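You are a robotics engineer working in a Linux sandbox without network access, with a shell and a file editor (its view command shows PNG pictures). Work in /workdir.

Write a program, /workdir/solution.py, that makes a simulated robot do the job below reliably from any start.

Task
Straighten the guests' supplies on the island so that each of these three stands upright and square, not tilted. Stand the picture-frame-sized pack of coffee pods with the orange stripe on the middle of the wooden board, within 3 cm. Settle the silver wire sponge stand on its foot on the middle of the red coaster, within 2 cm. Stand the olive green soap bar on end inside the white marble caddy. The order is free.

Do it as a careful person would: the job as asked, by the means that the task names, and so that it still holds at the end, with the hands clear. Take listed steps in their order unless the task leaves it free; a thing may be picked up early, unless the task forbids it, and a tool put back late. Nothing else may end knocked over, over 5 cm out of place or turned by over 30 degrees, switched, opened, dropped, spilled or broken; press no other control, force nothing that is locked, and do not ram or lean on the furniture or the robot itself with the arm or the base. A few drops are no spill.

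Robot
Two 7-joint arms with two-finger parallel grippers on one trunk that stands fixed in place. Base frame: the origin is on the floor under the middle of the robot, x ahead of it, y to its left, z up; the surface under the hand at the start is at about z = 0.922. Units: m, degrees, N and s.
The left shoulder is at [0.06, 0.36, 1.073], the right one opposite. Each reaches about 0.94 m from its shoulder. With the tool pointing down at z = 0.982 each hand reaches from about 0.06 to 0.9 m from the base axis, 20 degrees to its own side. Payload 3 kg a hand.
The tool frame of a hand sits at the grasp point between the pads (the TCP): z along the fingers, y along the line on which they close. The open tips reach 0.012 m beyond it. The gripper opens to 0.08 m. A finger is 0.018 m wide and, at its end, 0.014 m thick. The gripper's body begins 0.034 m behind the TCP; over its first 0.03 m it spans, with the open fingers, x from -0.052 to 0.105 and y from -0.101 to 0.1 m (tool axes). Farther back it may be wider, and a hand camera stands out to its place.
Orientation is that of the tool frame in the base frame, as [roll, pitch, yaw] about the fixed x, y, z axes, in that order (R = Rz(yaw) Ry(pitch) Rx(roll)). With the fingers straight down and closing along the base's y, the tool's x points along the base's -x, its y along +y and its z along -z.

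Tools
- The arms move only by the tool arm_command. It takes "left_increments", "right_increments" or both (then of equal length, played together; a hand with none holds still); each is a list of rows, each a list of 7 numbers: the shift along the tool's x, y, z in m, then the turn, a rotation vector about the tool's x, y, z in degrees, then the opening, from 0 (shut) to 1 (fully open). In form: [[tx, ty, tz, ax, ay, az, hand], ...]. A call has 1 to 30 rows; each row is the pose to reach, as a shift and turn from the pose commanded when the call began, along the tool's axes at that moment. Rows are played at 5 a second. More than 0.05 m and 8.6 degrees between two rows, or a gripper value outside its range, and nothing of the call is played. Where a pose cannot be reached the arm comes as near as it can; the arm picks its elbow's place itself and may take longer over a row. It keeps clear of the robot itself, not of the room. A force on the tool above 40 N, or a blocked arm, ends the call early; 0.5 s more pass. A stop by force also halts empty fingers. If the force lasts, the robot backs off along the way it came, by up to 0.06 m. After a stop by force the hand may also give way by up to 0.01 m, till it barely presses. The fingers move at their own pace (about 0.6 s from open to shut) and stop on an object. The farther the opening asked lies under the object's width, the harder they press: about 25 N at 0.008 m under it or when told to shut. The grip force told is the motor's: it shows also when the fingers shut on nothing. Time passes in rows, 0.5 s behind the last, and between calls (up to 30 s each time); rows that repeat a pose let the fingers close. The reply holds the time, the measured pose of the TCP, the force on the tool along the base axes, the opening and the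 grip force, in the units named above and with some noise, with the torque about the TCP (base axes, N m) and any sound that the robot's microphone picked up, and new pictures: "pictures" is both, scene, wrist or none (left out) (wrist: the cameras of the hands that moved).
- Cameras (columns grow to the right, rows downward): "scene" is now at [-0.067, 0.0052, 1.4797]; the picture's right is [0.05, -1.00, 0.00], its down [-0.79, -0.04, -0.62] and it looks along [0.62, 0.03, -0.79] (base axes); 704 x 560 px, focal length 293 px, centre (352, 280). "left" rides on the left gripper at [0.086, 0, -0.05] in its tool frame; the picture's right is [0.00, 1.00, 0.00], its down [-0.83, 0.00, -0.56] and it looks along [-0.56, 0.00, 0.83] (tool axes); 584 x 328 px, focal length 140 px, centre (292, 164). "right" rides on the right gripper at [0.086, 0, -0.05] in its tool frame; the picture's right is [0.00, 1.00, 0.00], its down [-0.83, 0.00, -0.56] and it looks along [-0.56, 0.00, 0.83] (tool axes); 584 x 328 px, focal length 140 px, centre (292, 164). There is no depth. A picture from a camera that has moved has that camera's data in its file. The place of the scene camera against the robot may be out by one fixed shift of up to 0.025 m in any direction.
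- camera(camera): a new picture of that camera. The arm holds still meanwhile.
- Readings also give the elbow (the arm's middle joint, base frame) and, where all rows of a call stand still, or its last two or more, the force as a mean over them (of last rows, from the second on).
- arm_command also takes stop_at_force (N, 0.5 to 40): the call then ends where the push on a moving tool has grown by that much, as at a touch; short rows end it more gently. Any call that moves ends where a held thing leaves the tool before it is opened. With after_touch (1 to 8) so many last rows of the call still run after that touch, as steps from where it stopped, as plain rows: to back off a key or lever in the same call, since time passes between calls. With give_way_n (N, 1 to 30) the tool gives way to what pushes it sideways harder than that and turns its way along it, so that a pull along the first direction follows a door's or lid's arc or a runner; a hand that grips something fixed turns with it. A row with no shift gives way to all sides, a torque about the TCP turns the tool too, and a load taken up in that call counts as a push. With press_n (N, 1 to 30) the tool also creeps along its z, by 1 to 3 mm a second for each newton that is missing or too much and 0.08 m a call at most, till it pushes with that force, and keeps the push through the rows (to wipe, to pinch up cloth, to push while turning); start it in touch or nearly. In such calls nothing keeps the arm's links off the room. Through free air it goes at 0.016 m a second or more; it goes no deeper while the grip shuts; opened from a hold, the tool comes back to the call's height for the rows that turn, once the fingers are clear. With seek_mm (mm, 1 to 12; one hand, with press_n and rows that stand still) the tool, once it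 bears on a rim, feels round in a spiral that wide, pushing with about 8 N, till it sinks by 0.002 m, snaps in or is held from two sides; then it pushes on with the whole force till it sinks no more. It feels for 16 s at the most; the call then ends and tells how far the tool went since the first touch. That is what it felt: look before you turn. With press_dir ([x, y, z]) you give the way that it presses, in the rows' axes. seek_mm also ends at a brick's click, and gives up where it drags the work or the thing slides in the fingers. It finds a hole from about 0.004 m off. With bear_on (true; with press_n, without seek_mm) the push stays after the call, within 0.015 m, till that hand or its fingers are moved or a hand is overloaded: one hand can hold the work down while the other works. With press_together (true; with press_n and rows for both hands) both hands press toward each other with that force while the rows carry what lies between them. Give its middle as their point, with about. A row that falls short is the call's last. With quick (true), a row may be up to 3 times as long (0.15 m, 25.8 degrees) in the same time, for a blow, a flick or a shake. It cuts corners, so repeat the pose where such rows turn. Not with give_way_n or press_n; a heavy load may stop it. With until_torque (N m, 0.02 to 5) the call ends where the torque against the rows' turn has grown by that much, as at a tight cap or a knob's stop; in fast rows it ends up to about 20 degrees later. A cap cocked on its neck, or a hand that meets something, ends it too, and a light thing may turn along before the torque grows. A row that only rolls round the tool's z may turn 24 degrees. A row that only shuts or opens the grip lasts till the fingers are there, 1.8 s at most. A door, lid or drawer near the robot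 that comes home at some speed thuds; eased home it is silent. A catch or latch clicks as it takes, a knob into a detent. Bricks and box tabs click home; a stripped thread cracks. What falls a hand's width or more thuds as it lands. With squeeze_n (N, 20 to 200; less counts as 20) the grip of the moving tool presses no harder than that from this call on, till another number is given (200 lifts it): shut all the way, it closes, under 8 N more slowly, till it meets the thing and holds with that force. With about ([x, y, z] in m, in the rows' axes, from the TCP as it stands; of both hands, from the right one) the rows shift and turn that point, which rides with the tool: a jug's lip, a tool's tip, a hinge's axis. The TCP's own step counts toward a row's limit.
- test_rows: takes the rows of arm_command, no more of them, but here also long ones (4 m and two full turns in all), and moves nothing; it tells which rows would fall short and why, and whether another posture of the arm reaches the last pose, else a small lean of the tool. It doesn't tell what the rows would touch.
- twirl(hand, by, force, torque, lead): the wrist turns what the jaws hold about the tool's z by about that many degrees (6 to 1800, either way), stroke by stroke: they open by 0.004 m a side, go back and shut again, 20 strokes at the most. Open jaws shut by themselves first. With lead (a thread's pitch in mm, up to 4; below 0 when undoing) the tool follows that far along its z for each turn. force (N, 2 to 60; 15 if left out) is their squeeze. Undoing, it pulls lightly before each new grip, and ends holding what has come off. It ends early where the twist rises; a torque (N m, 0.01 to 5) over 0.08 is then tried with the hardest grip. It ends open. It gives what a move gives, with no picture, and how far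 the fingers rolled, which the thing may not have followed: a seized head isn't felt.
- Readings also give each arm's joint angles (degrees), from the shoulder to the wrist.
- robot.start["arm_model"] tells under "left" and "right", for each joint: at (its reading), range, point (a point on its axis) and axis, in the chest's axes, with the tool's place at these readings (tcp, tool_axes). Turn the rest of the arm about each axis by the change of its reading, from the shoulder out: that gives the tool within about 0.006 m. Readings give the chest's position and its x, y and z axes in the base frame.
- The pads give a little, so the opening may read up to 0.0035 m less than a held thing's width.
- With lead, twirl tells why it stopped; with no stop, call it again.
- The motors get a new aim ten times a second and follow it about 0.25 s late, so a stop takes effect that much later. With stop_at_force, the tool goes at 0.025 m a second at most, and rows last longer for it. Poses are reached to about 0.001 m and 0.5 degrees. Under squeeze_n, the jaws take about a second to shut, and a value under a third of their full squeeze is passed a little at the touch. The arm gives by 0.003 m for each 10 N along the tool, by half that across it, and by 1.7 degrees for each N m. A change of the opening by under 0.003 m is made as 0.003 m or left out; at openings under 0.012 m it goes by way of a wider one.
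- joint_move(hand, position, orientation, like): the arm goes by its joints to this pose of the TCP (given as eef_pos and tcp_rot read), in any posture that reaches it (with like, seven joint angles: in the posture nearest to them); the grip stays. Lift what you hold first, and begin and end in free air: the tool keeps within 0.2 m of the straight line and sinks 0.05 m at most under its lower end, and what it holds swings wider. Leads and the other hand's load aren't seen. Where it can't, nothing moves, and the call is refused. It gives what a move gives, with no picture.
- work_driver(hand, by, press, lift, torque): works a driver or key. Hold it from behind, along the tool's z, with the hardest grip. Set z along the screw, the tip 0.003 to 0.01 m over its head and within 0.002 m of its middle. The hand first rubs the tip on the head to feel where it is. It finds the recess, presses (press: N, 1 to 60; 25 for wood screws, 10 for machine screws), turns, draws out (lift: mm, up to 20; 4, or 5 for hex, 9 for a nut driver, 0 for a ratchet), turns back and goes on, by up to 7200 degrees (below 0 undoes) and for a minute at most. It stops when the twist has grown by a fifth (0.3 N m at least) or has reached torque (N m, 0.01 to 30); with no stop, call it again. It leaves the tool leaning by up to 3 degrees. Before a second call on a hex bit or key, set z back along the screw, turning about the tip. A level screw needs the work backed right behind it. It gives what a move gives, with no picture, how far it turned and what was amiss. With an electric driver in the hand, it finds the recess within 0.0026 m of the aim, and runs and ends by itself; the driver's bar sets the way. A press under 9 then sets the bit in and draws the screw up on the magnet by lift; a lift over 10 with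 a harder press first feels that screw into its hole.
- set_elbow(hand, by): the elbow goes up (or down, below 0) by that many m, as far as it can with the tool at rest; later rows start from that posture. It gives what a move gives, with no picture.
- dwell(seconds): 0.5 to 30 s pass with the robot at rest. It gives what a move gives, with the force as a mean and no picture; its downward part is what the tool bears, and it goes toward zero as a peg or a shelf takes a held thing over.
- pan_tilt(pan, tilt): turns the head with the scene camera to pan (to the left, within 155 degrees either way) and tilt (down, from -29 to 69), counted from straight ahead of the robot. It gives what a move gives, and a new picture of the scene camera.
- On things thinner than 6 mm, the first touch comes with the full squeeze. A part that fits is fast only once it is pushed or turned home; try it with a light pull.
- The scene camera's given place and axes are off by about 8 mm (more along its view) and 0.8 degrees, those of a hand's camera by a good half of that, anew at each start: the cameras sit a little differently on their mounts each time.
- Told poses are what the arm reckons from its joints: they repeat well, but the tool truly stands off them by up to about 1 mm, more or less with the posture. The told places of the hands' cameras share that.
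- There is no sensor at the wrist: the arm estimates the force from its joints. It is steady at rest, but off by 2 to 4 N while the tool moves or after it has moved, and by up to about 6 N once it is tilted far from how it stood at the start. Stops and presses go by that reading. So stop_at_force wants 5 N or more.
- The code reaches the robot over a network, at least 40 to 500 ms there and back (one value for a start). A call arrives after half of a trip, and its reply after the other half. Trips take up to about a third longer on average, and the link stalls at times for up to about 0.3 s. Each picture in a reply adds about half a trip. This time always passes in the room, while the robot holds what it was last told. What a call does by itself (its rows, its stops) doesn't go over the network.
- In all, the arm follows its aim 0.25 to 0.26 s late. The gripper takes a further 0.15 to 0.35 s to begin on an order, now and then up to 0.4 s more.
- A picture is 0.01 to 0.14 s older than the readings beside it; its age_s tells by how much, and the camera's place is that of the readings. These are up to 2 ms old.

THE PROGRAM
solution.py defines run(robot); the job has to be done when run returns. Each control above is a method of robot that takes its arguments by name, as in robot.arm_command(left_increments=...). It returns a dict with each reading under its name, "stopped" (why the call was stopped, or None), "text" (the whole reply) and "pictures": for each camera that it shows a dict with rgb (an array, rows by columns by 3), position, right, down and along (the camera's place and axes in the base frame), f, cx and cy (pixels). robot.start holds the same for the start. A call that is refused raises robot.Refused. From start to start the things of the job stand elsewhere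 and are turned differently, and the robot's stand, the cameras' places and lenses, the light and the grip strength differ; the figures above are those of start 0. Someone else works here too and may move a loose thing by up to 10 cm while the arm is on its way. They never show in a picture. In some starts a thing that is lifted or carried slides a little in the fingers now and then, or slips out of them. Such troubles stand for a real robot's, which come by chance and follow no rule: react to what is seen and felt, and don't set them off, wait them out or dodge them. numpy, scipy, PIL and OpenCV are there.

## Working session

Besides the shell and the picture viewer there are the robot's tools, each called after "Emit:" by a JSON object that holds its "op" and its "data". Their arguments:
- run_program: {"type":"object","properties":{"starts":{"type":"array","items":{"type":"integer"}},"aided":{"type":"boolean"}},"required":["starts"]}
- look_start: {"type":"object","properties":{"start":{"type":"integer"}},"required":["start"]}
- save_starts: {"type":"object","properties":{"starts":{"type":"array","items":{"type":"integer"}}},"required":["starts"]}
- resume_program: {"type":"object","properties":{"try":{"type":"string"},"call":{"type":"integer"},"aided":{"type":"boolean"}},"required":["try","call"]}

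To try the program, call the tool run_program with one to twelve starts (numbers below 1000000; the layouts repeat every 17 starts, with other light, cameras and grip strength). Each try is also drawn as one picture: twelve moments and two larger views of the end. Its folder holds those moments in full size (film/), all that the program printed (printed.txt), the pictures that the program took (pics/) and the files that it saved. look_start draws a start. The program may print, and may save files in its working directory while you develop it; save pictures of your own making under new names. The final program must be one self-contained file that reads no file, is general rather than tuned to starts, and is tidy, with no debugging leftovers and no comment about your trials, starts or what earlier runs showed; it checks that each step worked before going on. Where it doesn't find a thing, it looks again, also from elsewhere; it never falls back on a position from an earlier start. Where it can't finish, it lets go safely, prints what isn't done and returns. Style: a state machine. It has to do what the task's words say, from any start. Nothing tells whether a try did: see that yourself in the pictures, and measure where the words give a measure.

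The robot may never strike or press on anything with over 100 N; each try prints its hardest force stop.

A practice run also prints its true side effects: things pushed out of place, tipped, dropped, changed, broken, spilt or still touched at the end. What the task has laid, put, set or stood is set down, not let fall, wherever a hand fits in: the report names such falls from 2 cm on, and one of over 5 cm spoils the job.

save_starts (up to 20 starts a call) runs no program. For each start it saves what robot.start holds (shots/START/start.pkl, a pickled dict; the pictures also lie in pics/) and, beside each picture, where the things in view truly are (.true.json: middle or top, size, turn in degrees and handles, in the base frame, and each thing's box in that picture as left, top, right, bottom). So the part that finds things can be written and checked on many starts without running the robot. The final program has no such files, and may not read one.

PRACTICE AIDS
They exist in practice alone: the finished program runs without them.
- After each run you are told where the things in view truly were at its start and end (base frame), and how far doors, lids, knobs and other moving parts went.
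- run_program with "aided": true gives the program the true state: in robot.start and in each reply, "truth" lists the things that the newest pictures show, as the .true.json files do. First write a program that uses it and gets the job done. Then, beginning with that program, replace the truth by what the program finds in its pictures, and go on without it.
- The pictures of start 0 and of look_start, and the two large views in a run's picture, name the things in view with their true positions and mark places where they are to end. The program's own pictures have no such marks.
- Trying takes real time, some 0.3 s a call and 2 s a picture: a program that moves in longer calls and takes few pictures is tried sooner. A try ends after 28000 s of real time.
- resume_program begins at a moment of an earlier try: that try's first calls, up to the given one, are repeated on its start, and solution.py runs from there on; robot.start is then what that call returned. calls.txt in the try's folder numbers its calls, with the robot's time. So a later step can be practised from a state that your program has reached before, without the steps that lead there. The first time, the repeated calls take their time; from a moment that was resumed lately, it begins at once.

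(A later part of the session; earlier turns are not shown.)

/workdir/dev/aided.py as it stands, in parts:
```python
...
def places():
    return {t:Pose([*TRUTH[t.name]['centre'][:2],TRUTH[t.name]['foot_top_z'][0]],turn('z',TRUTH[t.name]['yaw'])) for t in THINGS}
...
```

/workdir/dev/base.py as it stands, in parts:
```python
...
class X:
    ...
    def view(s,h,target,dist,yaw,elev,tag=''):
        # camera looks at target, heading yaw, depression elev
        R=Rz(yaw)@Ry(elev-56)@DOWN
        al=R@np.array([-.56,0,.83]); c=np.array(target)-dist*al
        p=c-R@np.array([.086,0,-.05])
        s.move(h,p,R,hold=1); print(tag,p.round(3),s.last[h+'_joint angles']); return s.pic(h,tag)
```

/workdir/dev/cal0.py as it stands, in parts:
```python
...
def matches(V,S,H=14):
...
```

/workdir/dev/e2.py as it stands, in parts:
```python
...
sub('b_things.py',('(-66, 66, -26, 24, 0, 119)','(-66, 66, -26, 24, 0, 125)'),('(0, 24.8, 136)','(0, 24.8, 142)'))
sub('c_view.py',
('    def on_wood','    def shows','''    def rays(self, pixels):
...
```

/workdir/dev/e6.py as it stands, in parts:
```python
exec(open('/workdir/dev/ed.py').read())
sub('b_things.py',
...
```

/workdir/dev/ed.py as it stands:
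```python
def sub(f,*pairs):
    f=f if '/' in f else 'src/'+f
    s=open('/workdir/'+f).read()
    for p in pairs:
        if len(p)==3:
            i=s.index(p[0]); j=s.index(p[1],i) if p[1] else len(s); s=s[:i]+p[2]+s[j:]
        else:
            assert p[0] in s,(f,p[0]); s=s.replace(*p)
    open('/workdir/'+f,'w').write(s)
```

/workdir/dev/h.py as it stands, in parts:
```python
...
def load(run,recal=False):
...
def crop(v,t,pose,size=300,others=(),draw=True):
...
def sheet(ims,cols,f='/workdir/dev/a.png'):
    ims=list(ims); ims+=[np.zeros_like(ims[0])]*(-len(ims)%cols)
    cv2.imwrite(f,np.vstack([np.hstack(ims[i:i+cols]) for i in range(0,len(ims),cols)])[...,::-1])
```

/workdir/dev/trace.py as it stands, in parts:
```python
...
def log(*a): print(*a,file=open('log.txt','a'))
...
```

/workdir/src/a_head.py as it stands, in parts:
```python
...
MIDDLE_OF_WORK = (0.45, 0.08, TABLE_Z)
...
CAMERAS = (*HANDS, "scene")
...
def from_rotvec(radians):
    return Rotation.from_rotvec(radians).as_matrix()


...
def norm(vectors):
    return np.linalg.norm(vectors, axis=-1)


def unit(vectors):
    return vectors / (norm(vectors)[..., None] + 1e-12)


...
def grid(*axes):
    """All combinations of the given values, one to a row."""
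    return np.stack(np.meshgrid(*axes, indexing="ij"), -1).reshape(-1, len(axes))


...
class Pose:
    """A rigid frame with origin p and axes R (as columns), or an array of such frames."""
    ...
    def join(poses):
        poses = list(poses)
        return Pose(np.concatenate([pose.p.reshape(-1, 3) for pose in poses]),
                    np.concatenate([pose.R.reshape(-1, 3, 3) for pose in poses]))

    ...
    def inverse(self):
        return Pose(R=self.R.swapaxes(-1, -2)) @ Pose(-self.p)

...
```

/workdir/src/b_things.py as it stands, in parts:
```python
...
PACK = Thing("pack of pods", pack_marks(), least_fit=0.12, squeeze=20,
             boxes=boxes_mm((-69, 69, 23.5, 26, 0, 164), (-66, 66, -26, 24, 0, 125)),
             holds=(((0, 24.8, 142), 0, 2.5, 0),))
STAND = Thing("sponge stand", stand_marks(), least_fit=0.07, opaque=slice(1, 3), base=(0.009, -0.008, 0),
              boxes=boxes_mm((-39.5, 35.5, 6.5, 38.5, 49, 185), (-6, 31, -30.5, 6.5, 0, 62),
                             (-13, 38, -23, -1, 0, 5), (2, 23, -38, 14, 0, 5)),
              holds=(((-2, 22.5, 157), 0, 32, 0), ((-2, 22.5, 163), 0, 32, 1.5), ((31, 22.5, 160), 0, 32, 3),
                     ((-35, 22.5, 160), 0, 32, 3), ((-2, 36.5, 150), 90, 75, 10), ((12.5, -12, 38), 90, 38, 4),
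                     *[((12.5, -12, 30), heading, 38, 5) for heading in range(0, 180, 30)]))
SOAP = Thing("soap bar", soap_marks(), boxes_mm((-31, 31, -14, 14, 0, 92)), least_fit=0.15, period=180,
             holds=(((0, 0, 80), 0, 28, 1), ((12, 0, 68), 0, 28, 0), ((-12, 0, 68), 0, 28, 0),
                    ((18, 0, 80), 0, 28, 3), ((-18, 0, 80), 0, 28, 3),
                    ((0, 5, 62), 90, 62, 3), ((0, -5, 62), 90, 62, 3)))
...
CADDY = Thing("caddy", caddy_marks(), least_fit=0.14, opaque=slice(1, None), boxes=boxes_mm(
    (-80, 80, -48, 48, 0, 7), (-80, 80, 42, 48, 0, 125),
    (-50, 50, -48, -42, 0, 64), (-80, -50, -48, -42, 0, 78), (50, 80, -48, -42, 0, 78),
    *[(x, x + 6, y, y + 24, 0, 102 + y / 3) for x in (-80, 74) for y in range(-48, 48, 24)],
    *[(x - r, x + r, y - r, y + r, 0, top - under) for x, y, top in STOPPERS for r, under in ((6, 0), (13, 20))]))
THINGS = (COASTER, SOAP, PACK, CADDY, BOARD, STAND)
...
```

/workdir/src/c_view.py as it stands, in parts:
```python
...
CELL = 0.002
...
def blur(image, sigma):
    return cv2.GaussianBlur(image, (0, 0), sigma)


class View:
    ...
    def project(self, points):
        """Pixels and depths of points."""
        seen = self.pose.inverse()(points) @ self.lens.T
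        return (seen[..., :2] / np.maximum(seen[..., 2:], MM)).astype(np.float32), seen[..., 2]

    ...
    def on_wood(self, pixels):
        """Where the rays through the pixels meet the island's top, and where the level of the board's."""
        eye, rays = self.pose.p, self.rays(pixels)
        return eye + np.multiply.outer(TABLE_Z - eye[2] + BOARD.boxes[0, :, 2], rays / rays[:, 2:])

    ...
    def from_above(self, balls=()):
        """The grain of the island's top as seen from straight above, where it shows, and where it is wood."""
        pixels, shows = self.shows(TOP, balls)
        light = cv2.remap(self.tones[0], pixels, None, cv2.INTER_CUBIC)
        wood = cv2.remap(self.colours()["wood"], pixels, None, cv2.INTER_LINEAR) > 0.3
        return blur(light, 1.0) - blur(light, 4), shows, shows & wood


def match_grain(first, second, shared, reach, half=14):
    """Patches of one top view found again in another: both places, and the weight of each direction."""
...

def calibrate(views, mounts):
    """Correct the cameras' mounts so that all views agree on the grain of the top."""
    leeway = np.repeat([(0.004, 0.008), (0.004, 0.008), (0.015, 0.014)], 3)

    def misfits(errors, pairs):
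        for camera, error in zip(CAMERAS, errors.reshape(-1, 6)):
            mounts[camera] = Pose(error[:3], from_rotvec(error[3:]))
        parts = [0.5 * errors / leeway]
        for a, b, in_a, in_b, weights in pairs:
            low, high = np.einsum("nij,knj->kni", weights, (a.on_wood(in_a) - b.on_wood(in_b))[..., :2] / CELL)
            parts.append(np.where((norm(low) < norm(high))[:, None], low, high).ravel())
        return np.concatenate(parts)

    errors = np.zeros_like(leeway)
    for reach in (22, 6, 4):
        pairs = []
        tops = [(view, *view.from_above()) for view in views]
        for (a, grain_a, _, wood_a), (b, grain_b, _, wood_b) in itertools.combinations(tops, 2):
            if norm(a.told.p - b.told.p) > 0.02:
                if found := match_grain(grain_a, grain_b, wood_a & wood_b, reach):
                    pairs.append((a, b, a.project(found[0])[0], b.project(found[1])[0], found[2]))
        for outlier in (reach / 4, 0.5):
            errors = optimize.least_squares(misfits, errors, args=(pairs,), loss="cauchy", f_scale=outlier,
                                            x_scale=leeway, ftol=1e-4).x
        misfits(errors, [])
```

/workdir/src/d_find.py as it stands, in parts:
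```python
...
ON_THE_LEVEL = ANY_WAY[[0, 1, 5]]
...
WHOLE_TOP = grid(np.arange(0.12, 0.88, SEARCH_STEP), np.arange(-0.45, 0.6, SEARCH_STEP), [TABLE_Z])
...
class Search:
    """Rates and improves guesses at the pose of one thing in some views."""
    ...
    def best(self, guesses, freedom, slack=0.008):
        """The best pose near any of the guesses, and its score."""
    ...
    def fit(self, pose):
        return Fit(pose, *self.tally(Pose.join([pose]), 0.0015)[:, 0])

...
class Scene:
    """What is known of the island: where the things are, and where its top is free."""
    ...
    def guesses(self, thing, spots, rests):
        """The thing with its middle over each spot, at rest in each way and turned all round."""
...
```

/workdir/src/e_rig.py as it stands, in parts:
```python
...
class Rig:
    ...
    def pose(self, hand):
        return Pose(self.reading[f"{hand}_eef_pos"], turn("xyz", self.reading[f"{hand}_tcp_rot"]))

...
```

```bash
cd /workdir; cat > dev/t21.py <<'E'
exec(open('/workdir/dev/h.py').read())
def stats(views,reach=6):
    tops=[(v,*v.from_above()) for v in views]; out=[]
    for (i,(a,ga,_,wa)),(j,(b,gb,_,wb)) in itertools.combinations(enumerate(tops),2):
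        if norm(a.told.p-b.told.p)>.02:
            f=match_grain(ga,gb,wa&wb,reach)
            if f: out.append(f"{i}{a.camera[0]}{j}{b.camera[0]}:{len(f[0])}({np.median(norm(f[1]-f[0]))*1e3:.0f})")
    print(' '.join(out))
for run in sys.argv[1:]:
    V,rig=load(run); S=[v for v in V if v.tag=='survey']
    print(run,[np.r_[m.p*1e3,Rotation.from_matrix(m.R).as_rotvec(degrees=True)].round(1).tolist() for m in rig.mounts.values()])
    stats(S); stats(S,22)
    if run==sys.argv[1]:
        ims=[]
        for v in S:
            g,s,w=v.from_above(); im=np.clip(128+g*2500,0,255).astype(np.uint8)*w; ims.append(cv2.resize(np.dstack([im]*3),None,fx=.6,fy=.6,interpolation=cv2.INTER_AREA))
        sheet(ims,4)
E
python dev/t21.py 009_start64 009_start63
```

```text
009_start64 [[-3.3, -3.7, -3.6, -0.7, 0.3, 0.0], [-0.5, -0.4, -10.3, -0.4, -0.0, -0.3], [2.4, 12.2, 10.7, 0.1, 0.1, -0.3]]
0l1r:27(1) 0l2s:28(10) 0l3l:46(1) 0l4r:18(2) 0l5l:84(1) 0l6r:10(1) 0l7l:64(1) 0l8r:19(1) 0l9s:28(10) 1r2s:22(11) 1r3l:30(1) 1r4r:83(4) 1r5l:35(1) 1r6r:46(2) 1r7l:34(1) 1r8r:44(1) 1r9s:27(11) 2s3l:57(11) 2s4r:42(10) 2s5l:48(10) 2s6r:29(12) 2s7l:56(11) 2s8r:32(12) 3l4r:47(1) 3l5l:78(1) 3l6r:36(1) 3l7l:81(2) 3l8r:38(1) 3l9s:56(10) 4r5l:41(1) 4r6r:48(1) 4r7l:57(3) 4r8r:45(1) 4r9s:40(11) 5l6r:30(1) 5l7l:82(2) 5l8r:46(1) 5l9s:47(11) 6r7l:43(2) 6r8r:48(1) 6r9s:32(12) 7l8r:48(1) 7l9s:51(11) 8r9s:24(12)
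0l1r:68(28) 0l2s:71(13) 0l3l:55(1) 0l4r:44(30) 0l5l:90(2) 0l6r:33(33) 0l7l:66(2) 0l8r:21(1) 0l9s:75(14) 1r2s:102(28) 1r3l:42(1) 1r4r:88(5) 1r5l:67(29) 1r6r:83(5) 1r7l:43(1) 1r8r:98(14) 1r9s:107(31) 2s3l:89(12) 2s4r:103(15) 2s5l:75(12) 2s6r:69(15) 2s7l:100(12) 2s8r:91(17) 3l4r:53(1) 3l5l:81(1) 3l6r:48(1) 3l7l:90(2) 3l8r:41(1) 3l9s:92(12) 4r5l:67(2) 4r6r:81(8) 4r7l:62(2) 4r8r:99(12) 4r9s:115(23) 5l6r:63(12) 5l7l:86(2) 5l8r:65(2) 5l9s:84(13) 6r7l:50(2) 6r8r:91(11) 6r9s:69(15) 7l8r:52(2) 7l9s:101(13) 8r9s:103(30)
009_start63 [[3.9, -2.6, 3.3, -0.0, -0.2, -0.0], [0.2, 4.4, -5.8, -0.4, -0.0, -0.2], [-2.3, 0.8, 5.6, -0.2, 0.1, -0.7]]
0l1r:16(1) 0l2s:44(1) 0l3l:31(0) 0l4r:5(1) 0l5l:58(1) 0l6r:10(1) 0l7l:46(1) 0l8r:8(3) 0l9s:45(1) 1r2s:51(1) 1r3l:18(1) 1r4r:50(1) 1r5l:39(1) 1r6r:61(1) 1r7l:28(1) 1r8r:71(2) 1r9s:50(1) 2s3l:70(1) 2s4r:60(1) 2s5l:74(1) 2s6r:47(1) 2s7l:73(1) 2s8r:46(1) 3l4r:12(1) 3l5l:53(1) 3l6r:11(1) 3l7l:54(0) 3l8r:11(1) 3l9s:71(1) 4r5l:28(1) 4r6r:47(1) 4r7l:14(2) 4r8r:41(1) 4r9s:58(1) 5l6r:41(3) 5l7l:67(1) 5l8r:35(2) 5l9s:76(1) 6r7l:23(2) 6r8r:49(2) 6r9s:46(1) 7l8r:21(2) 7l9s:72(1) 8r9s:48(1)
0l1r:34(35) 0l2s:63(1) 0l3l:31(1) 0l4r:10(18) 0l5l:54(1) 0l6r:12(2) 0l7l:45(1) 0l8r:13(3) 0l9s:63(1) 1r2s:81(1) 1r3l:19(1) 1r4r:68(3) 1r5l:74(2) 1r6r:70(1) 1r7l:34(2) 1r8r:117(10) 1r9s:81(1) 2s3l:64(1) 2s4r:48(1) 2s5l:100(1) 2s6r:52(1) 2s7l:76(1) 2s8r:84(7) 3l4r:7(2) 3l5l:51(1) 3l6r:11(4) 3l7l:50(1) 3l8r:13(1) 3l9s:64(1) 4r5l:36(2) 4r6r:54(2) 4r7l:14(2) 4r8r:70(2) 4r9s:48(1) 5l6r:49(3) 5l7l:73(1) 5l8r:42(2) 5l9s:107(1) 6r7l:27(2) 6r8r:62(2) 6r9s:50(1) 7l8r:27(4) 7l9s:80(1) 8r9s:81(3)
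```

View /workdir/dev/a.png

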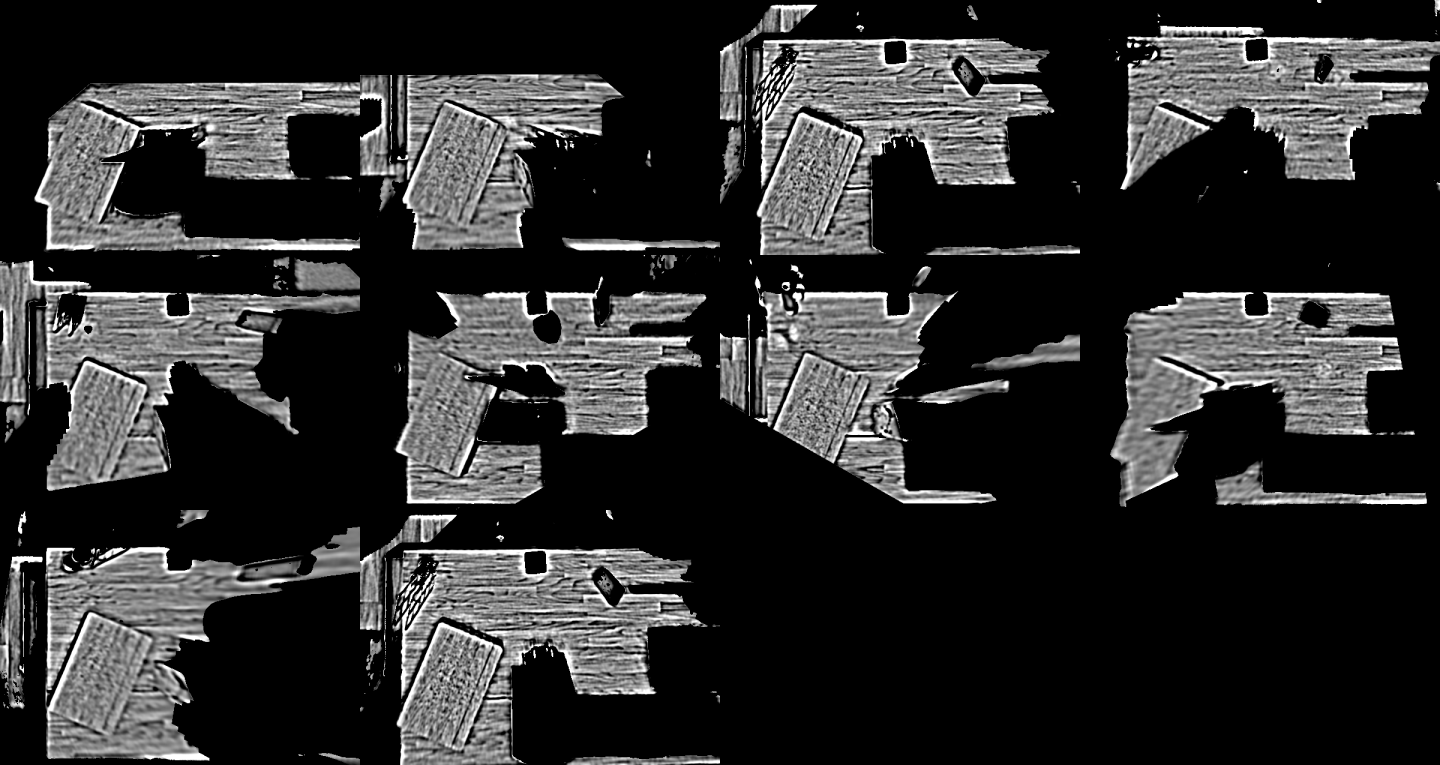

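```bash
cd /workdir; cat > dev/t22.py <<'E'
exec(open('/workdir/dev/h.py').read())
def cal(views, mounts, sched):
    leeway = np.repeat([(0.004, 0.008), (0.004, 0.008), (0.015, 0.014)], 3)
    def misfits(errors, pairs, both=True):
        for camera, error in zip(CAMERAS, errors.reshape(-1, 6)):
            mounts[camera] = Pose(error[:3], from_rotvec(error[3:]))
        parts = [0.5 * errors / leeway]
        for a, b, in_a, in_b, weights in pairs:
            low, high = np.einsum("nij,knj->kni", weights, (a.on_wood(in_a) - b.on_wood(in_b))[..., :2] / CELL)
            parts.append(np.where((norm(low) < norm(high))[:, None] | (not both), low, high).ravel())
        return np.concatenate(parts)
    errors = np.zeros_like(leeway); misfits(errors,[])
    for reach,both in sched:
        pairs = []
        tops = [(view, *view.from_above()) for view in views]
        for (a, grain_a, _, wood_a), (b, grain_b, _, wood_b) in itertools.combinations(tops, 2):
            if norm(a.told.p - b.told.p) > 0.02:
                if found := match_grain(grain_a, grain_b, wood_a & wood_b, reach):
                    pairs.append((a, b, a.project(found[0])[0], b.project(found[1])[0], found[2]))
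        for outlier,bo in zip((reach / 4, 0.5),both):
            r = optimize.least_squares(misfits, errors, args=(pairs,bo), loss="cauchy", f_scale=outlier, x_scale=leeway, ftol=1e-4); errors=r.x
            print('  ',reach,outlier,bo,len(r.fun),round(r.cost),r.nfev,r.status,(errors.reshape(-1,6)*[1e3,1e3,1e3,57,57,57]).round(1).tolist()[2])
        misfits(errors, [])
for run in sys.argv[1:]:
    V,rig=load(run); S=[v for v in V if v.tag=='survey']
    for sched in ([(22,(1,1)),(6,(1,1)),(4,(1,1))],[(22,(0,0)),(6,(0,1)),(4,(1,1))]):
        print(run); cal(S,rig.mounts,sched)
E
python dev/t22.py 009_start64
```

```text
009_start64
   22 5.5 1 5634 7664 8 2 [-18.8, -7.1, -0.3, -1.0, 1.0, 0.6]
   22 0.5 1 5634 826 8 2 [-13.5, -9.8, -0.9, -1.2, 0.5, 0.5]
   6 1.5 1 2796 236 7 2 [-8.3, 4.5, 11.2, -0.2, 0.6, 0.4]
   6 0.5 1 2796 106 4 2 [-4.3, 1.2, 8.6, -0.5, 0.4, 0.3]
   4 1.0 1 2522 84 4 2 [2.9, 13.0, 11.4, 0.2, 0.1, -0.3]
   4 0.5 1 2522 63 4 2 [2.4, 12.2, 10.7, 0.1, 0.1, -0.3]
009_start64
   22 5.5 0 5634 11765 6 2 [-22.4, 4.7, 8.7, -1.0, 1.4, 0.2]
   22 0.5 0 5634 862 9 2 [-0.6, 6.1, 12.2, -1.0, -0.2, 0.4]
   6 1.5 0 5156 554 4 2 [6.7, 7.9, 16.4, -0.8, -0.8, 0.3]
   6 0.5 1 5156 139 4 2 [2.9, 6.4, 13.6, -0.9, -0.5, 0.3]
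   4 1.0 1 4846 173 4 2 [2.5, 5.7, 12.9, -1.0, -0.4, 0.3]
   4 0.5 1 4846 119 3 2 [2.7, 6.2, 13.5, -1.0, -0.4, 0.3]
```

```bash
cd /workdir; cat > dev/t22.py <<'E'
exec(open('/workdir/dev/h.py').read())
cv2.setNumThreads(1)
def cal(views, mounts, sched, loss, vote):
    leeway = np.repeat([(0.004, 0.008), (0.004, 0.008), (0.015, 0.014)], 3)
    def misfits(errors, pairs, both=True):
        for camera, error in zip(CAMERAS, errors.reshape(-1, 6)):
            mounts[camera] = Pose(error[:3], from_rotvec(error[3:]))
        parts = [0.5 * errors / leeway]
        for a, b, in_a, in_b, weights in pairs:
            low, high = np.einsum("nij,knj->kni", weights, (a.on_wood(in_a) - b.on_wood(in_b))[..., :2] / CELL)
            parts.append(np.where((norm(low) < norm(high))[:, None] | (not both), low, high).ravel())
        return np.concatenate(parts)
    errors = np.zeros_like(leeway); misfits(errors,[])
    for k,(reach,both) in enumerate(sched):
        pairs = []
        tops = [(view, *view.from_above()) for view in views]
        for (a, grain_a, _, wood_a), (b, grain_b, _, wood_b) in itertools.combinations(tops, 2):
            if norm(a.told.p - b.told.p) > 0.02:
                if found := match_grain(grain_a, grain_b, wood_a & wood_b, reach):
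                    pairs.append((a, b, a.project(found[0])[0], b.project(found[1])[0], found[2]))
        if vote and k==0:
            line=np.linspace(-.04,.04,11)
            starts=[np.r_[np.zeros(12),s@views[-1].told.R,0,0,0] for s in grid(line,line,[0])]
            errors=max(starts,key=lambda e:(1/(4+(misfits(e,pairs).reshape(-1,2)**2).sum(1))).sum())
        for outlier,bo in both:
            r = optimize.least_squares(misfits, errors, args=(pairs,bo), loss=loss, f_scale=outlier, x_scale=leeway, ftol=1e-4); errors=r.x
        misfits(errors, [])
    return len(r.fun)//2
rng=np.random.default_rng(int(sys.argv[1]))
M={'old':([(22,((5.5,1),(.5,1))),(6,((1.5,1),(.5,1))),(4,((1,1),(.5,1)))],'cauchy',0),
   'low':([(22,((5.5,0),(.5,0))),(6,((1.5,0),(.5,1))),(4,((1,1),(.5,1)))],'cauchy',0),
   'vote':([(22,((2,1),)),(10,((1.5,1),)),(4,((.7,1),))],'arctan',1),
   'votec':([(22,((.5,1),)),(10,((.5,1),)),(4,((.5,1),))],'cauchy',1)}
for run in sorted(os.path.basename(d) for d in glob.glob('/workdir/runs/00[7-9]_*'))[int(sys.argv[1])%2::2]:
    V,rig=load(run); S=[v for v in V if v.tag=='survey']; del V
    if '64' in run: cal(S,rig.mounts,*M['low'])
    ref=[v.pose for v in S]
    E={c:Pose(rng.normal(0,[.003,.003,.006])*(1+(c=='scene'))+(c=='scene')*.025*unit(rng.normal(0,1,3)),from_rotvec(rng.normal(0,.005*(1+(c=='scene')),3))) for c in CAMERAS}
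    for v,r in zip(S,ref): v.robot_cover; v.told=r@E[v.camera]
    o=[]
    for name,m in M.items():
        t=time.time(); n=cal(S,rig.mounts,*m)
        o.append('%s %.1f n%d %.0fs'%(name,max(norm(v.pose(r.inverse()(np.array(MIDDLE_OF_WORK)))-MIDDLE_OF_WORK) for v,r in zip(S,ref))*1e3,n,time.time()-t))
    print(run,*o,sep=' | ',flush=True)
E
export OMP_NUM_THREADS=1 OPENBLAS_NUM_THREADS=1; python dev/t22.py 0 > /tmp/a & python dev/t22.py 1 > /tmp/b; wait; cat /tmp/a /tmp/b
```

```text
007_start20 | old 0.0 n2401 8s | low 0.0 n2396 10s | vote 0.0 n2407 7s | votec 0.0 n2407 10s
007_start36 | old 0.0 n2188 11s | low 0.1 n2198 11s | vote 0.0 n2193 9s | votec 0.0 n2192 10s
007_start40 | old 0.0 n1899 10s | low 0.0 n1907 11s | vote 0.1 n1916 10s | votec 0.0 n1904 9s
007_start43 | old 0.0 n1768 9s | low 0.0 n1769 6s | vote 0.0 n1757 9s | votec 0.0 n1760 8s
008_start51 | old 0.1 n1428 8s | low 0.1 n1429 8s | vote 0.1 n1424 8s | votec 0.1 n1428 8s
008_start54 | old 0.1 n1941 8s | low 0.1 n1938 5s | vote 0.1 n1944 5s | votec 0.1 n1942 5s
008_start57 | old 0.0 n1868 6s | low 0.0 n1873 6s | vote 0.1 n1871 5s | votec 0.0 n1875 6s
009_start55 | old 0.1 n1951 5s | low 0.1 n1950 5s | vote 0.1 n1940 5s | votec 0.1 n1952 5s
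009_start60 | old 43.8 n1256 6s | low 18.9 n1457 6s | vote 33.5 n1249 6s | votec 46.9 n1250 6s
009_start62 | old 0.1 n1916 5s | low 0.1 n1920 6s | vote 0.1 n1901 5s | votec 0.1 n1894 6s
009_start64 | old 0.0 n2426 6s | low 0.0 n2432 6s | vote 0.2 n2428 5s | votec 0.0 n2425 5s
009_start66 | old 0.0 n1701 5s | low 0.1 n1698 5s | vote 0.0 n1696 5s | votec 0.1 n1689 5s
007_start35 | old 0.1 n1549 13s | low 21.5 n1275 10s | vote 0.1 n1550 11s | votec 0.1 n1553 10s
007_start39 | old 0.0 n2028 8s | low 21.9 n1352 10s | vote 0.0 n2021 8s | votec 0.0 n2023 8s
007_start41 | old 0.0 n1891 7s | low 0.0 n1890 8s | vote 0.0 n1901 7s | votec 0.0 n1901 7s
007_start8 | old 0.0 n1973 5s | low 0.0 n1973 6s | vote 0.0 n1980 4s | votec 0.0 n1978 5s
008_start52 | old 0.0 n1353 7s | low 0.0 n1359 6s | vote 0.1 n1365 5s | votec 0.0 n1357 5s
008_start56 | old 0.1 n2008 8s | low 0.0 n2009 9s | vote 0.0 n1996 8s | votec 0.0 n2009 6s
008_start58 | old 0.1 n2067 6s | low 0.1 n2069 6s | vote 0.2 n2068 5s | votec 0.1 n2070 5s
009_start59 | old 15.9 n1310 6s | low 0.1 n1865 5s | vote 0.1 n1872 5s | votec 0.1 n1879 5s
009_start61 | old 0.0 n2025 5s | low 0.0 n2025 6s | vote 0.1 n2022 5s | votec 0.1 n2028 5s
009_start63 | old 35.3 n878 6s | low 68.1 n890 5s | vote 31.6 n879 5s | votec 30.6 n868 5s
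009_start65 | old 0.2 n1804 6s | low 0.2 n1802 6s | vote 0.3 n1805 5s | votec 0.2 n1801 5s
009_start67 | old 0.2 n1996 5s | low 0.2 n1993 6s | vote 0.2 n2000 5s | votec 0.2 n2005 5s
```

```bash
cd /workdir; python - <<'E'
exec(open('/workdir/dev/ed.py').read())
sub('dev/t22.py',("        if vote and k==0:","        for outlier,bo","""        if vote and k<vote:
            shifts=np.concatenate([(b.on_wood(ib)-a.on_wood(ia))[0] for a,b,ia,ib,_ in pairs if a.camera=='scene'])
            errors[12:15]+=shifts[(norm(shifts[:,None]-shifts)<.008).sum(1).argmax()]@views[-1].told.R
"""),("M={","for run in","""M={'low':([(22,((5.5,0),(.5,0))),(6,((1.5,0),(.5,1))),(4,((1,1),(.5,1)))],'cauchy',0),
   'v':([(36,((.5,1),)),(10,((.5,1),)),(4,((.5,1),))],'cauchy',1),
   'v2':([(36,((.5,1),)),(16,((.5,1),)),(4,((.5,1),))],'cauchy',2),
   'va':([(36,((3,1),)),(10,((1.5,1),)),(4,((.7,1),))],'arctan',1)}
"""),("    o=[]\n","    o=[(norm(S[-1].told.p-ref[-1].p)*1e3).round()]; rig.mounts.update({c:Pose() for c in CAMERAS}); o.append(((S[-1].on_wood(((ref[-1].inverse()(np.array([MIDDLE_OF_WORK]))@S[-1].lens.T)/ref[-1].inverse()(np.array(MIDDLE_OF_WORK))[2])[:,:2])[0,0]-MIDDLE_OF_WORK)[:2]*1e3).round())\n"),
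("in M.items()","in list(M.items())[1:]"))
E
export OMP_NUM_THREADS=1 OPENBLAS_NUM_THREADS=1; python dev/t22.py 0 > /tmp/a & python dev/t22.py 1 > /tmp/b; wait; cat /tmp/a /tmp/b
```

```text
007_start20 | 25.0 | [ 17. -24.] | v 0.0 n2402 5s | v2 0.0 n2402 5s | va 0.0 n2407 5s
007_start36 | 40.0 | [-41. -24.] | v 0.0 n2193 5s | v2 0.1 n2194 4s | va 0.0 n2192 4s
007_start40 | 40.0 | [18. -2.] | v 0.0 n1908 5s | v2 0.1 n1913 5s | va 0.1 n1914 5s
007_start43 | 34.0 | [ 8. 16.] | v 0.0 n1764 5s | v2 0.0 n1760 5s | va 0.0 n1763 5s
008_start51 | 30.0 | [25. 18.] | v 0.1 n1430 4s | v2 0.1 n1435 4s | va 0.1 n1427 4s
008_start54 | 42.0 | [-22.  -7.] | v 0.1 n1941 5s | v2 0.1 n1950 4s | va 0.1 n1946 4s
008_start57 | 35.0 | [24. -1.] | v 0.0 n1878 6s | v2 0.0 n1868 5s | va 0.1 n1868 5s
009_start55 | 23.0 | [-23.   5.] | v 0.1 n1953 5s | v2 0.1 n1958 5s | va 0.1 n1939 5s
009_start60 | 44.0 | [55. 24.] | v 0.0 n2067 6s | v2 0.0 n2058 5s | va 0.0 n2057 5s
009_start62 | 24.0 | [-21.  13.] | v 0.1 n1896 5s | v2 0.1 n1895 5s | va 0.1 n1897 5s
009_start64 | 28.0 | [-29.  18.] | v 0.0 n2424 5s | v2 0.1 n2421 4s | va 0.2 n2425 5s
009_start66 | 21.0 | [-20.  24.] | v 0.1 n1691 5s | v2 0.1 n1695 4s | va 0.0 n1696 5s
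007_start35 | 25.0 | [-52.  17.] | v 0.0 n1555 5s | v2 0.1 n1567 5s | va 0.1 n1558 5s
007_start39 | 24.0 | [-35. -23.] | v 0.0 n2022 5s | v2 0.0 n2024 5s | va 0.0 n2028 5s
007_start41 | 20.0 | [ 0. -4.] | v 0.0 n1902 5s | v2 0.0 n1897 5s | va 0.0 n1900 5s
007_start8 | 33.0 | [-10.   4.] | v 0.0 n1978 5s | v2 0.0 n1968 4s | va 0.0 n1981 4s
008_start52 | 25.0 | [ 4. 21.] | v 0.0 n1358 4s | v2 0.1 n1354 4s | va 0.1 n1366 4s
008_start56 | 18.0 | [ 0. 11.] | v 0.0 n2009 5s | v2 0.0 n2006 4s | va 0.0 n1999 5s
008_start58 | 33.0 | [-18. -27.] | v 0.1 n2070 5s | v2 0.1 n2068 5s | va 0.2 n2068 5s
009_start59 | 37.0 | [ 29. -21.] | v 0.1 n1875 5s | v2 0.1 n1865 4s | va 0.1 n1870 5s
009_start61 | 40.0 | [ 16. -10.] | v 0.1 n2028 5s | v2 0.1 n2030 5s | va 0.1 n2024 5s
009_start63 | 38.0 | [48. -6.] | v 0.0 n1747 5s | v2 0.0 n1745 4s | va 0.0 n1747 4s
009_start65 | 12.0 | [ -0. -13.] | v 0.2 n1801 5s | v2 0.2 n1804 4s | va 0.3 n1805 5s
009_start67 | 21.0 | [-19.  25.] | v 0.2 n2002 5s | v2 0.2 n2004 4s | va 0.2 n2001 4s
```

```bash
cd /workdir; python - <<'E'
exec(open('/workdir/dev/ed.py').read())
sub('c_view.py',("def calibrate(views, mounts):\n",'''def matches(views, reach):
    """Pairs of views, with the pixels of the same bits of grain in each and the weights of those."""
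    tops = [(view, *view.from_above()) for view in views]
    for (a, grain_a, _, wood_a), (b, grain_b, _, wood_b) in itertools.combinations(tops, 2):
        if norm(a.told.p - b.told.p) > 0.02:
            if found := match_grain(grain_a, grain_b, wood_a & wood_b, reach):
                yield a, b, a.project(found[0])[0], b.project(found[1])[0], found[2]


def rough_shift(pairs):
    """The shift of the scene camera, in its own axes, that the most matches ask for."""
    shifts = np.vstack([0 * X] + [(b.on_wood(in_b) - a.on_wood(in_a))[0] @ a.told.R
                                  for a, b, in_a, in_b, _ in pairs if a.camera == "scene"])
    return shifts[(norm(shifts[:, None] - shifts) < 0.008).sum(1).argmax()]


def calibrate(views, mounts):
'''),("    for reach in (22, 6, 4):",None,'''    for reach in (36, 10, 4):
        pairs = list(matches(views, reach))
        if not errors.any():
            errors[12:15] = rough_shift(pairs)
        errors = optimize.least_squares(misfits, errors, args=(pairs,), loss="cauchy", f_scale=0.5,
                                        x_scale=leeway, ftol=1e-4).x
        misfits(errors, [])
'''))
E
cat > dev/t6.py <<'E'
exec(open('/workdir/dev/h.py').read())
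cv2.setNumThreads(1)
for run in sorted(os.path.basename(d) for d in glob.glob('/workdir/runs/'+sys.argv[2]))[int(sys.argv[1])%2::2]:
    V,rig=load(run); S=[v for v in V if v.tag=='survey']; del V
    rig.mounts.update({c:Pose() for c in CAMERAS}); calibrate(S,rig.mounts)
    sc=Scene(); o=[]
    for t in THINGS:
        s=Search(t,S,sc.places); T=S[-1].truth[t]
        f=s.best(sc.guesses(t,WHOLE_TOP,[np.eye(3)]),ON_THE_LEVEL)
        g=s.best(sc.guesses(t,WHOLE_TOP[norm((WHOLE_TOP-T.p)[:,:2])>.09],[np.eye(3)]),ON_THE_LEVEL) if t in (STAND,PACK) else None
        r=lambda f:f.score/t.least_fit/max(f.sight,len(S)/2-.75)
        o.append('%s %.1f%s e%.0f'%(t.name[:2],r(f),'/%.1f(s%.1f)'%(r(g),f.sight) if g else '',norm(f.pose.p-T.p)*1e3)); sc.places[t]=f.pose
    print(run,*o,sep='|',flush=True)
E
export OMP_NUM_THREADS=1 OPENBLAS_NUM_THREADS=1; python dev/t6.py 0 '00[7-9]*' > /tmp/a & python dev/t6.py 1 '00[7-9]*' > /tmp/b; wait; cat /tmp/a /tmp/b
```

```text
007_start20|co 5.2 e1|so 3.1 e2|pa 2.9/0.7(s6.5) e0|ca 1.7 e2|wo 2.6 e1|sp 2.2/0.5(s6.3) e1
007_start36|co 5.3 e1|so 3.0 e1|pa 3.1/0.7(s4.8) e1|ca 1.8 e1|wo 2.6 e1|sp 2.6/0.3(s4.7) e1
007_start40|co 5.2 e2|so 3.3 e2|pa 2.8/0.8(s6.5) e1|ca 2.3 e0|wo 2.4 e2|sp 2.6/0.6(s4.9) e2
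007_start43|co 5.4 e1|so 1.7 e1|pa 3.0/1.1(s5.2) e0|ca 2.2 e2|wo 2.9 e1|sp 2.3/1.0(s7.3) e1
008_start51|co 4.4 e1|so 3.3 e1|pa 2.8/0.6(s4.4) e1|ca 1.9 e2|wo 2.4 e1|sp 1.9/0.4(s5.2) e2
008_start54|co 4.8 e0|so 2.6 e1|pa 2.5/0.6(s5.7) e1|ca 1.7 e1|wo 2.6 e2|sp 1.5/0.3(s5.5) e1
008_start57|co 4.9 e0|so 3.0 e0|pa 2.4/0.6(s6.4) e0|ca 2.1 e1|wo 2.4 e0|sp 2.1/0.6(s4.9) e0
009_start55|co 5.2 e2|so 2.3 e1|pa 2.6/0.7(s4.4) e2|ca 2.1 e1|wo 2.5 e1|sp 1.9/0.4(s5.3) e1
009_start60|co 5.1 e1|so 2.0 e2|pa 3.1/0.7(s4.7) e1|ca 2.1 e3|wo 2.7 e1|sp 1.4/0.4(s7.4) e1
009_start62|co 5.3 e2|so 2.8 e1|pa 2.5/0.9(s3.4) e3|ca 2.1 e2|wo 2.2 e2|sp 2.6/0.9(s5.1) e2
009_start64|co 5.6 e1|so 3.4 e1|pa 2.8/1.1(s6.1) e1|ca 1.4 e1|wo 2.6 e0|sp 2.3/1.2(s4.8) e0
009_start66|co 5.2 e1|so 2.9 e0|pa 2.4/0.5(s5.1) e1|ca 2.0 e3|wo 2.5 e1|sp 2.2/0.3(s5.5) e1
007_start35|co 5.3 e1|so 2.6 e2|pa 2.4/0.7(s6.3) e1|ca 2.1 e3|wo 2.5 e1|sp 1.6/0.7(s6.4) e2
007_start39|co 4.6 e1|so 2.9 e3|pa 2.5/0.8(s4.3) e0|ca 2.0 e2|wo 2.6 e1|sp 2.0/0.4(s5.1) e1
007_start41|co 5.0 e1|so 2.8 e1|pa 3.3/0.7(s5.5) e0|ca 2.2 e2|wo 2.8 e1|sp 2.7/0.5(s5.5) e1
007_start8|co 4.6 e1|so 3.5 e1|pa 3.0/0.7(s4.9) e1|ca 2.2 e0|wo 2.5 e1|sp 2.3/0.0(s5.8) e2
008_start52|co 5.5 e1|so 3.1 e1|pa 2.9/0.4(s5.4) e1|ca 1.9 e2|wo 2.7 e1|sp 2.4/0.2(s5.9) e1
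008_start56|co 4.7 e1|so 2.9 e3|pa 2.7/0.9(s4.3) e2|ca 2.2 e1|wo 2.6 e1|sp 2.3/0.7(s5.1) e0
008_start58|co 4.8 e0|so 3.0 e2|pa 2.8/0.8(s5.3) e1|ca 2.0 e2|wo 2.7 e2|sp 2.3/0.5(s5.5) e0
009_start59|co 4.3 e1|so 3.6 e1|pa 2.7/0.6(s4.9) e0|ca 2.1 e0|wo 2.3 e0|sp 0.8/0.4(s6.6) e1
009_start61|co 5.4 e1|so 2.6 e1|pa 2.7/0.8(s5.9) e1|ca 1.6 e1|wo 2.6 e1|sp 2.0/0.7(s5.1) e1
009_start63|co 5.0 e0|so 2.7 e0|pa 2.8/0.8(s5.8) e1|ca 1.9 e1|wo 2.5 e1|sp 2.0/0.8(s6.4) e2
009_start65|co 5.5 e1|so 2.0 e1|pa 3.0/1.0(s5.2) e0|ca 2.0 e3|wo 2.6 e1|sp 2.7/0.9(s5.5) e1
009_start67|co 5.3 e2|so 2.7 e2|pa 2.6/0.9(s5.1) e1|ca 2.0 e2|wo 2.5 e2|sp 2.2/0.9(s6.6) e1
```

```bash
cd /workdir; cat > dev/t23.py <<'E'
exec(open('/workdir/dev/h.py').read())
ims=[]
for run in sys.argv[1:]:
    V,rig=load(run); S=[v for v in V if v.tag=='survey']; T=S[-1].truth
    print(run,[ '%.2f/%.1f'%(f.score,f.sight) for v in S for f in [Search(STAND,[v],T).fit(T[STAND])]])
    ims+=[crop(v,STAND,T[STAND],200,draw=False) for v in S[:9] if v is not S[1]][:8]
sheet(ims,8)
E
python dev/t23.py 009_start59 007_start8 009_start60
```

```text
009_start59 ['0.00/0.0', '-0.00/0.9', '0.21/1.0', '0.12/0.5', '-0.07/1.0', '0.01/0.2', '-0.06/1.0', '0.01/0.2', '-0.08/0.8', '0.21/1.0']
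007_start8 ['-0.00/0.0', '0.01/0.0', '0.18/1.0', '0.14/0.6', '0.17/1.0', '0.01/0.0', '0.12/1.0', '-0.01/0.2', '0.07/0.9', '0.19/1.0']
009_start60 ['0.14/0.7', '0.06/1.0', '0.06/1.0', '0.12/0.9', '0.06/0.7', '0.10/0.8', '0.04/0.4', '0.02/0.6', '-0.02/0.3', '0.08/1.0']
```

View /workdir/dev/a.png

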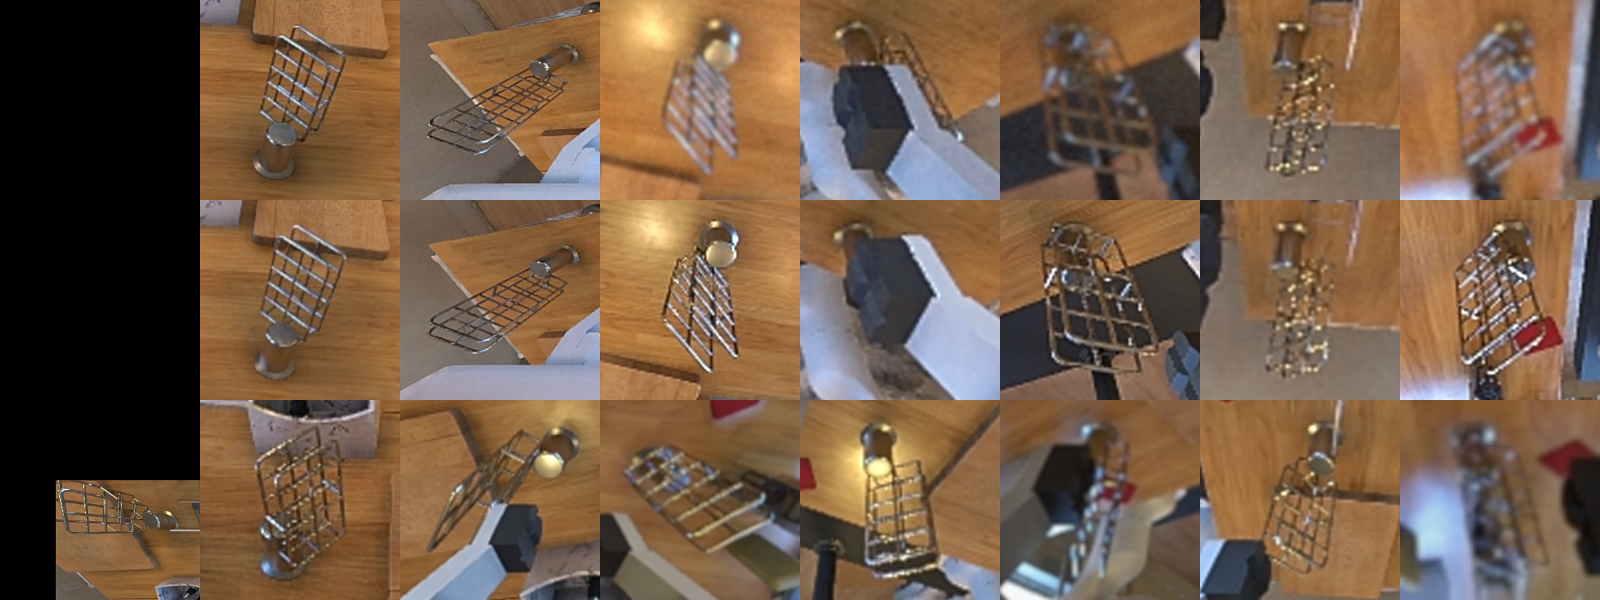

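```bash
cd /workdir; cat > dev/t24.py <<'E'
exec(open('/workdir/dev/h.py').read())
def soft(v):
    g=np.log(v.rgb[:int(.8*v.height)].astype(np.float32).mean(-1)+6)
    a,b=[np.hypot(*np.gradient(blur(g,s))) for s in (.5,2)]
    return np.percentile(a,99.5)/np.percentile(b,99.5)
import copy
rows=[]
for run in sorted(os.path.basename(d) for d in glob.glob('/workdir/runs/00[7-9]*')):
    V,rig=load(run); S=[v for v in V if v.tag=='survey']; T=S[-1].truth; del V
    for c in CAMERAS:
        W=[v for v in S if v.camera==c]; sh=[soft(v) for v in W]; r=[np.mean(sh),np.std(sh),c=='scene']
        for amt,sg in ((0,1),(1,1.3),(2,1.3),(4,1.3)):
            U=[]
            for v in W:
                v.robot_cover; u=copy.copy(v); u.__dict__.pop('tones',0); u.__dict__.pop('evidence',0); f=v.rgb.astype(np.float32); u.rgb=np.clip(f+amt*(f-blur(f,sg)),0,400); U.append(u)
            for t in (STAND,PACK,CADDY,SOAP):
                f=Search(t,U,T).fit(T[t]); r+=[f.score,f.sight]
        rows.append(r)
R=np.array(rows); 
for sc in (0,1):
    Q=R[R[:,2]==sc]; Q=Q[np.argsort(Q[:,0])]
    for part in np.array_split(Q,6-2*sc):
        s=part[:,3:].sum(0).reshape(4,4,2); print(sc,part[:,:2].mean(0).round(2),(100*s[...,0]/s[...,1]).T.round().astype(int).tolist())
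E
python dev/t24.py
```

```text
0 [1.91 0.06] [[0, 9, 12, 14], [24, 27, 28, 26], [24, 24, 23, 21], [43, 46, 46, 47]]
0 [2.09 0.09] [[8, 14, 16, 17], [24, 27, 28, 25], [23, 23, 22, 20], [46, 48, 49, 48]]
0 [2.26 0.12] [[12, 18, 19, 20], [25, 28, 28, 24], [22, 21, 21, 20], [39, 42, 43, 43]]
0 [2.42 0.1 ] [[13, 19, 20, 21], [29, 31, 31, 27], [25, 25, 23, 21], [43, 46, 47, 47]]
0 [2.61 0.12] [[15, 20, 21, 21], [31, 33, 32, 29], [27, 26, 24, 22], [49, 52, 53, 52]]
0 [2.85 0.14] [[16, 19, 20, 20], [29, 31, 31, 27], [25, 25, 24, 23], [43, 46, 47, 47]]
1 [2.44 0.05] [[21, 24, 25, 25], [41, 39, 35, 28], [37, 38, 37, 36], [45, 47, 48, 47]]
1 [2.53 0.01] [[22, 26, 27, 27], [43, 42, 36, 29], [39, 39, 38, 37], [52, 54, 54, 52]]
1 [2.69 0.04] [[17, 21, 22, 23], [41, 38, 33, 26], [33, 33, 32, 31], [48, 50, 51, 50]]
1 [3.04 0.04] [[16, 19, 20, 20], [38, 36, 30, 23], [31, 31, 30, 29], [33, 35, 36, 35]]
```

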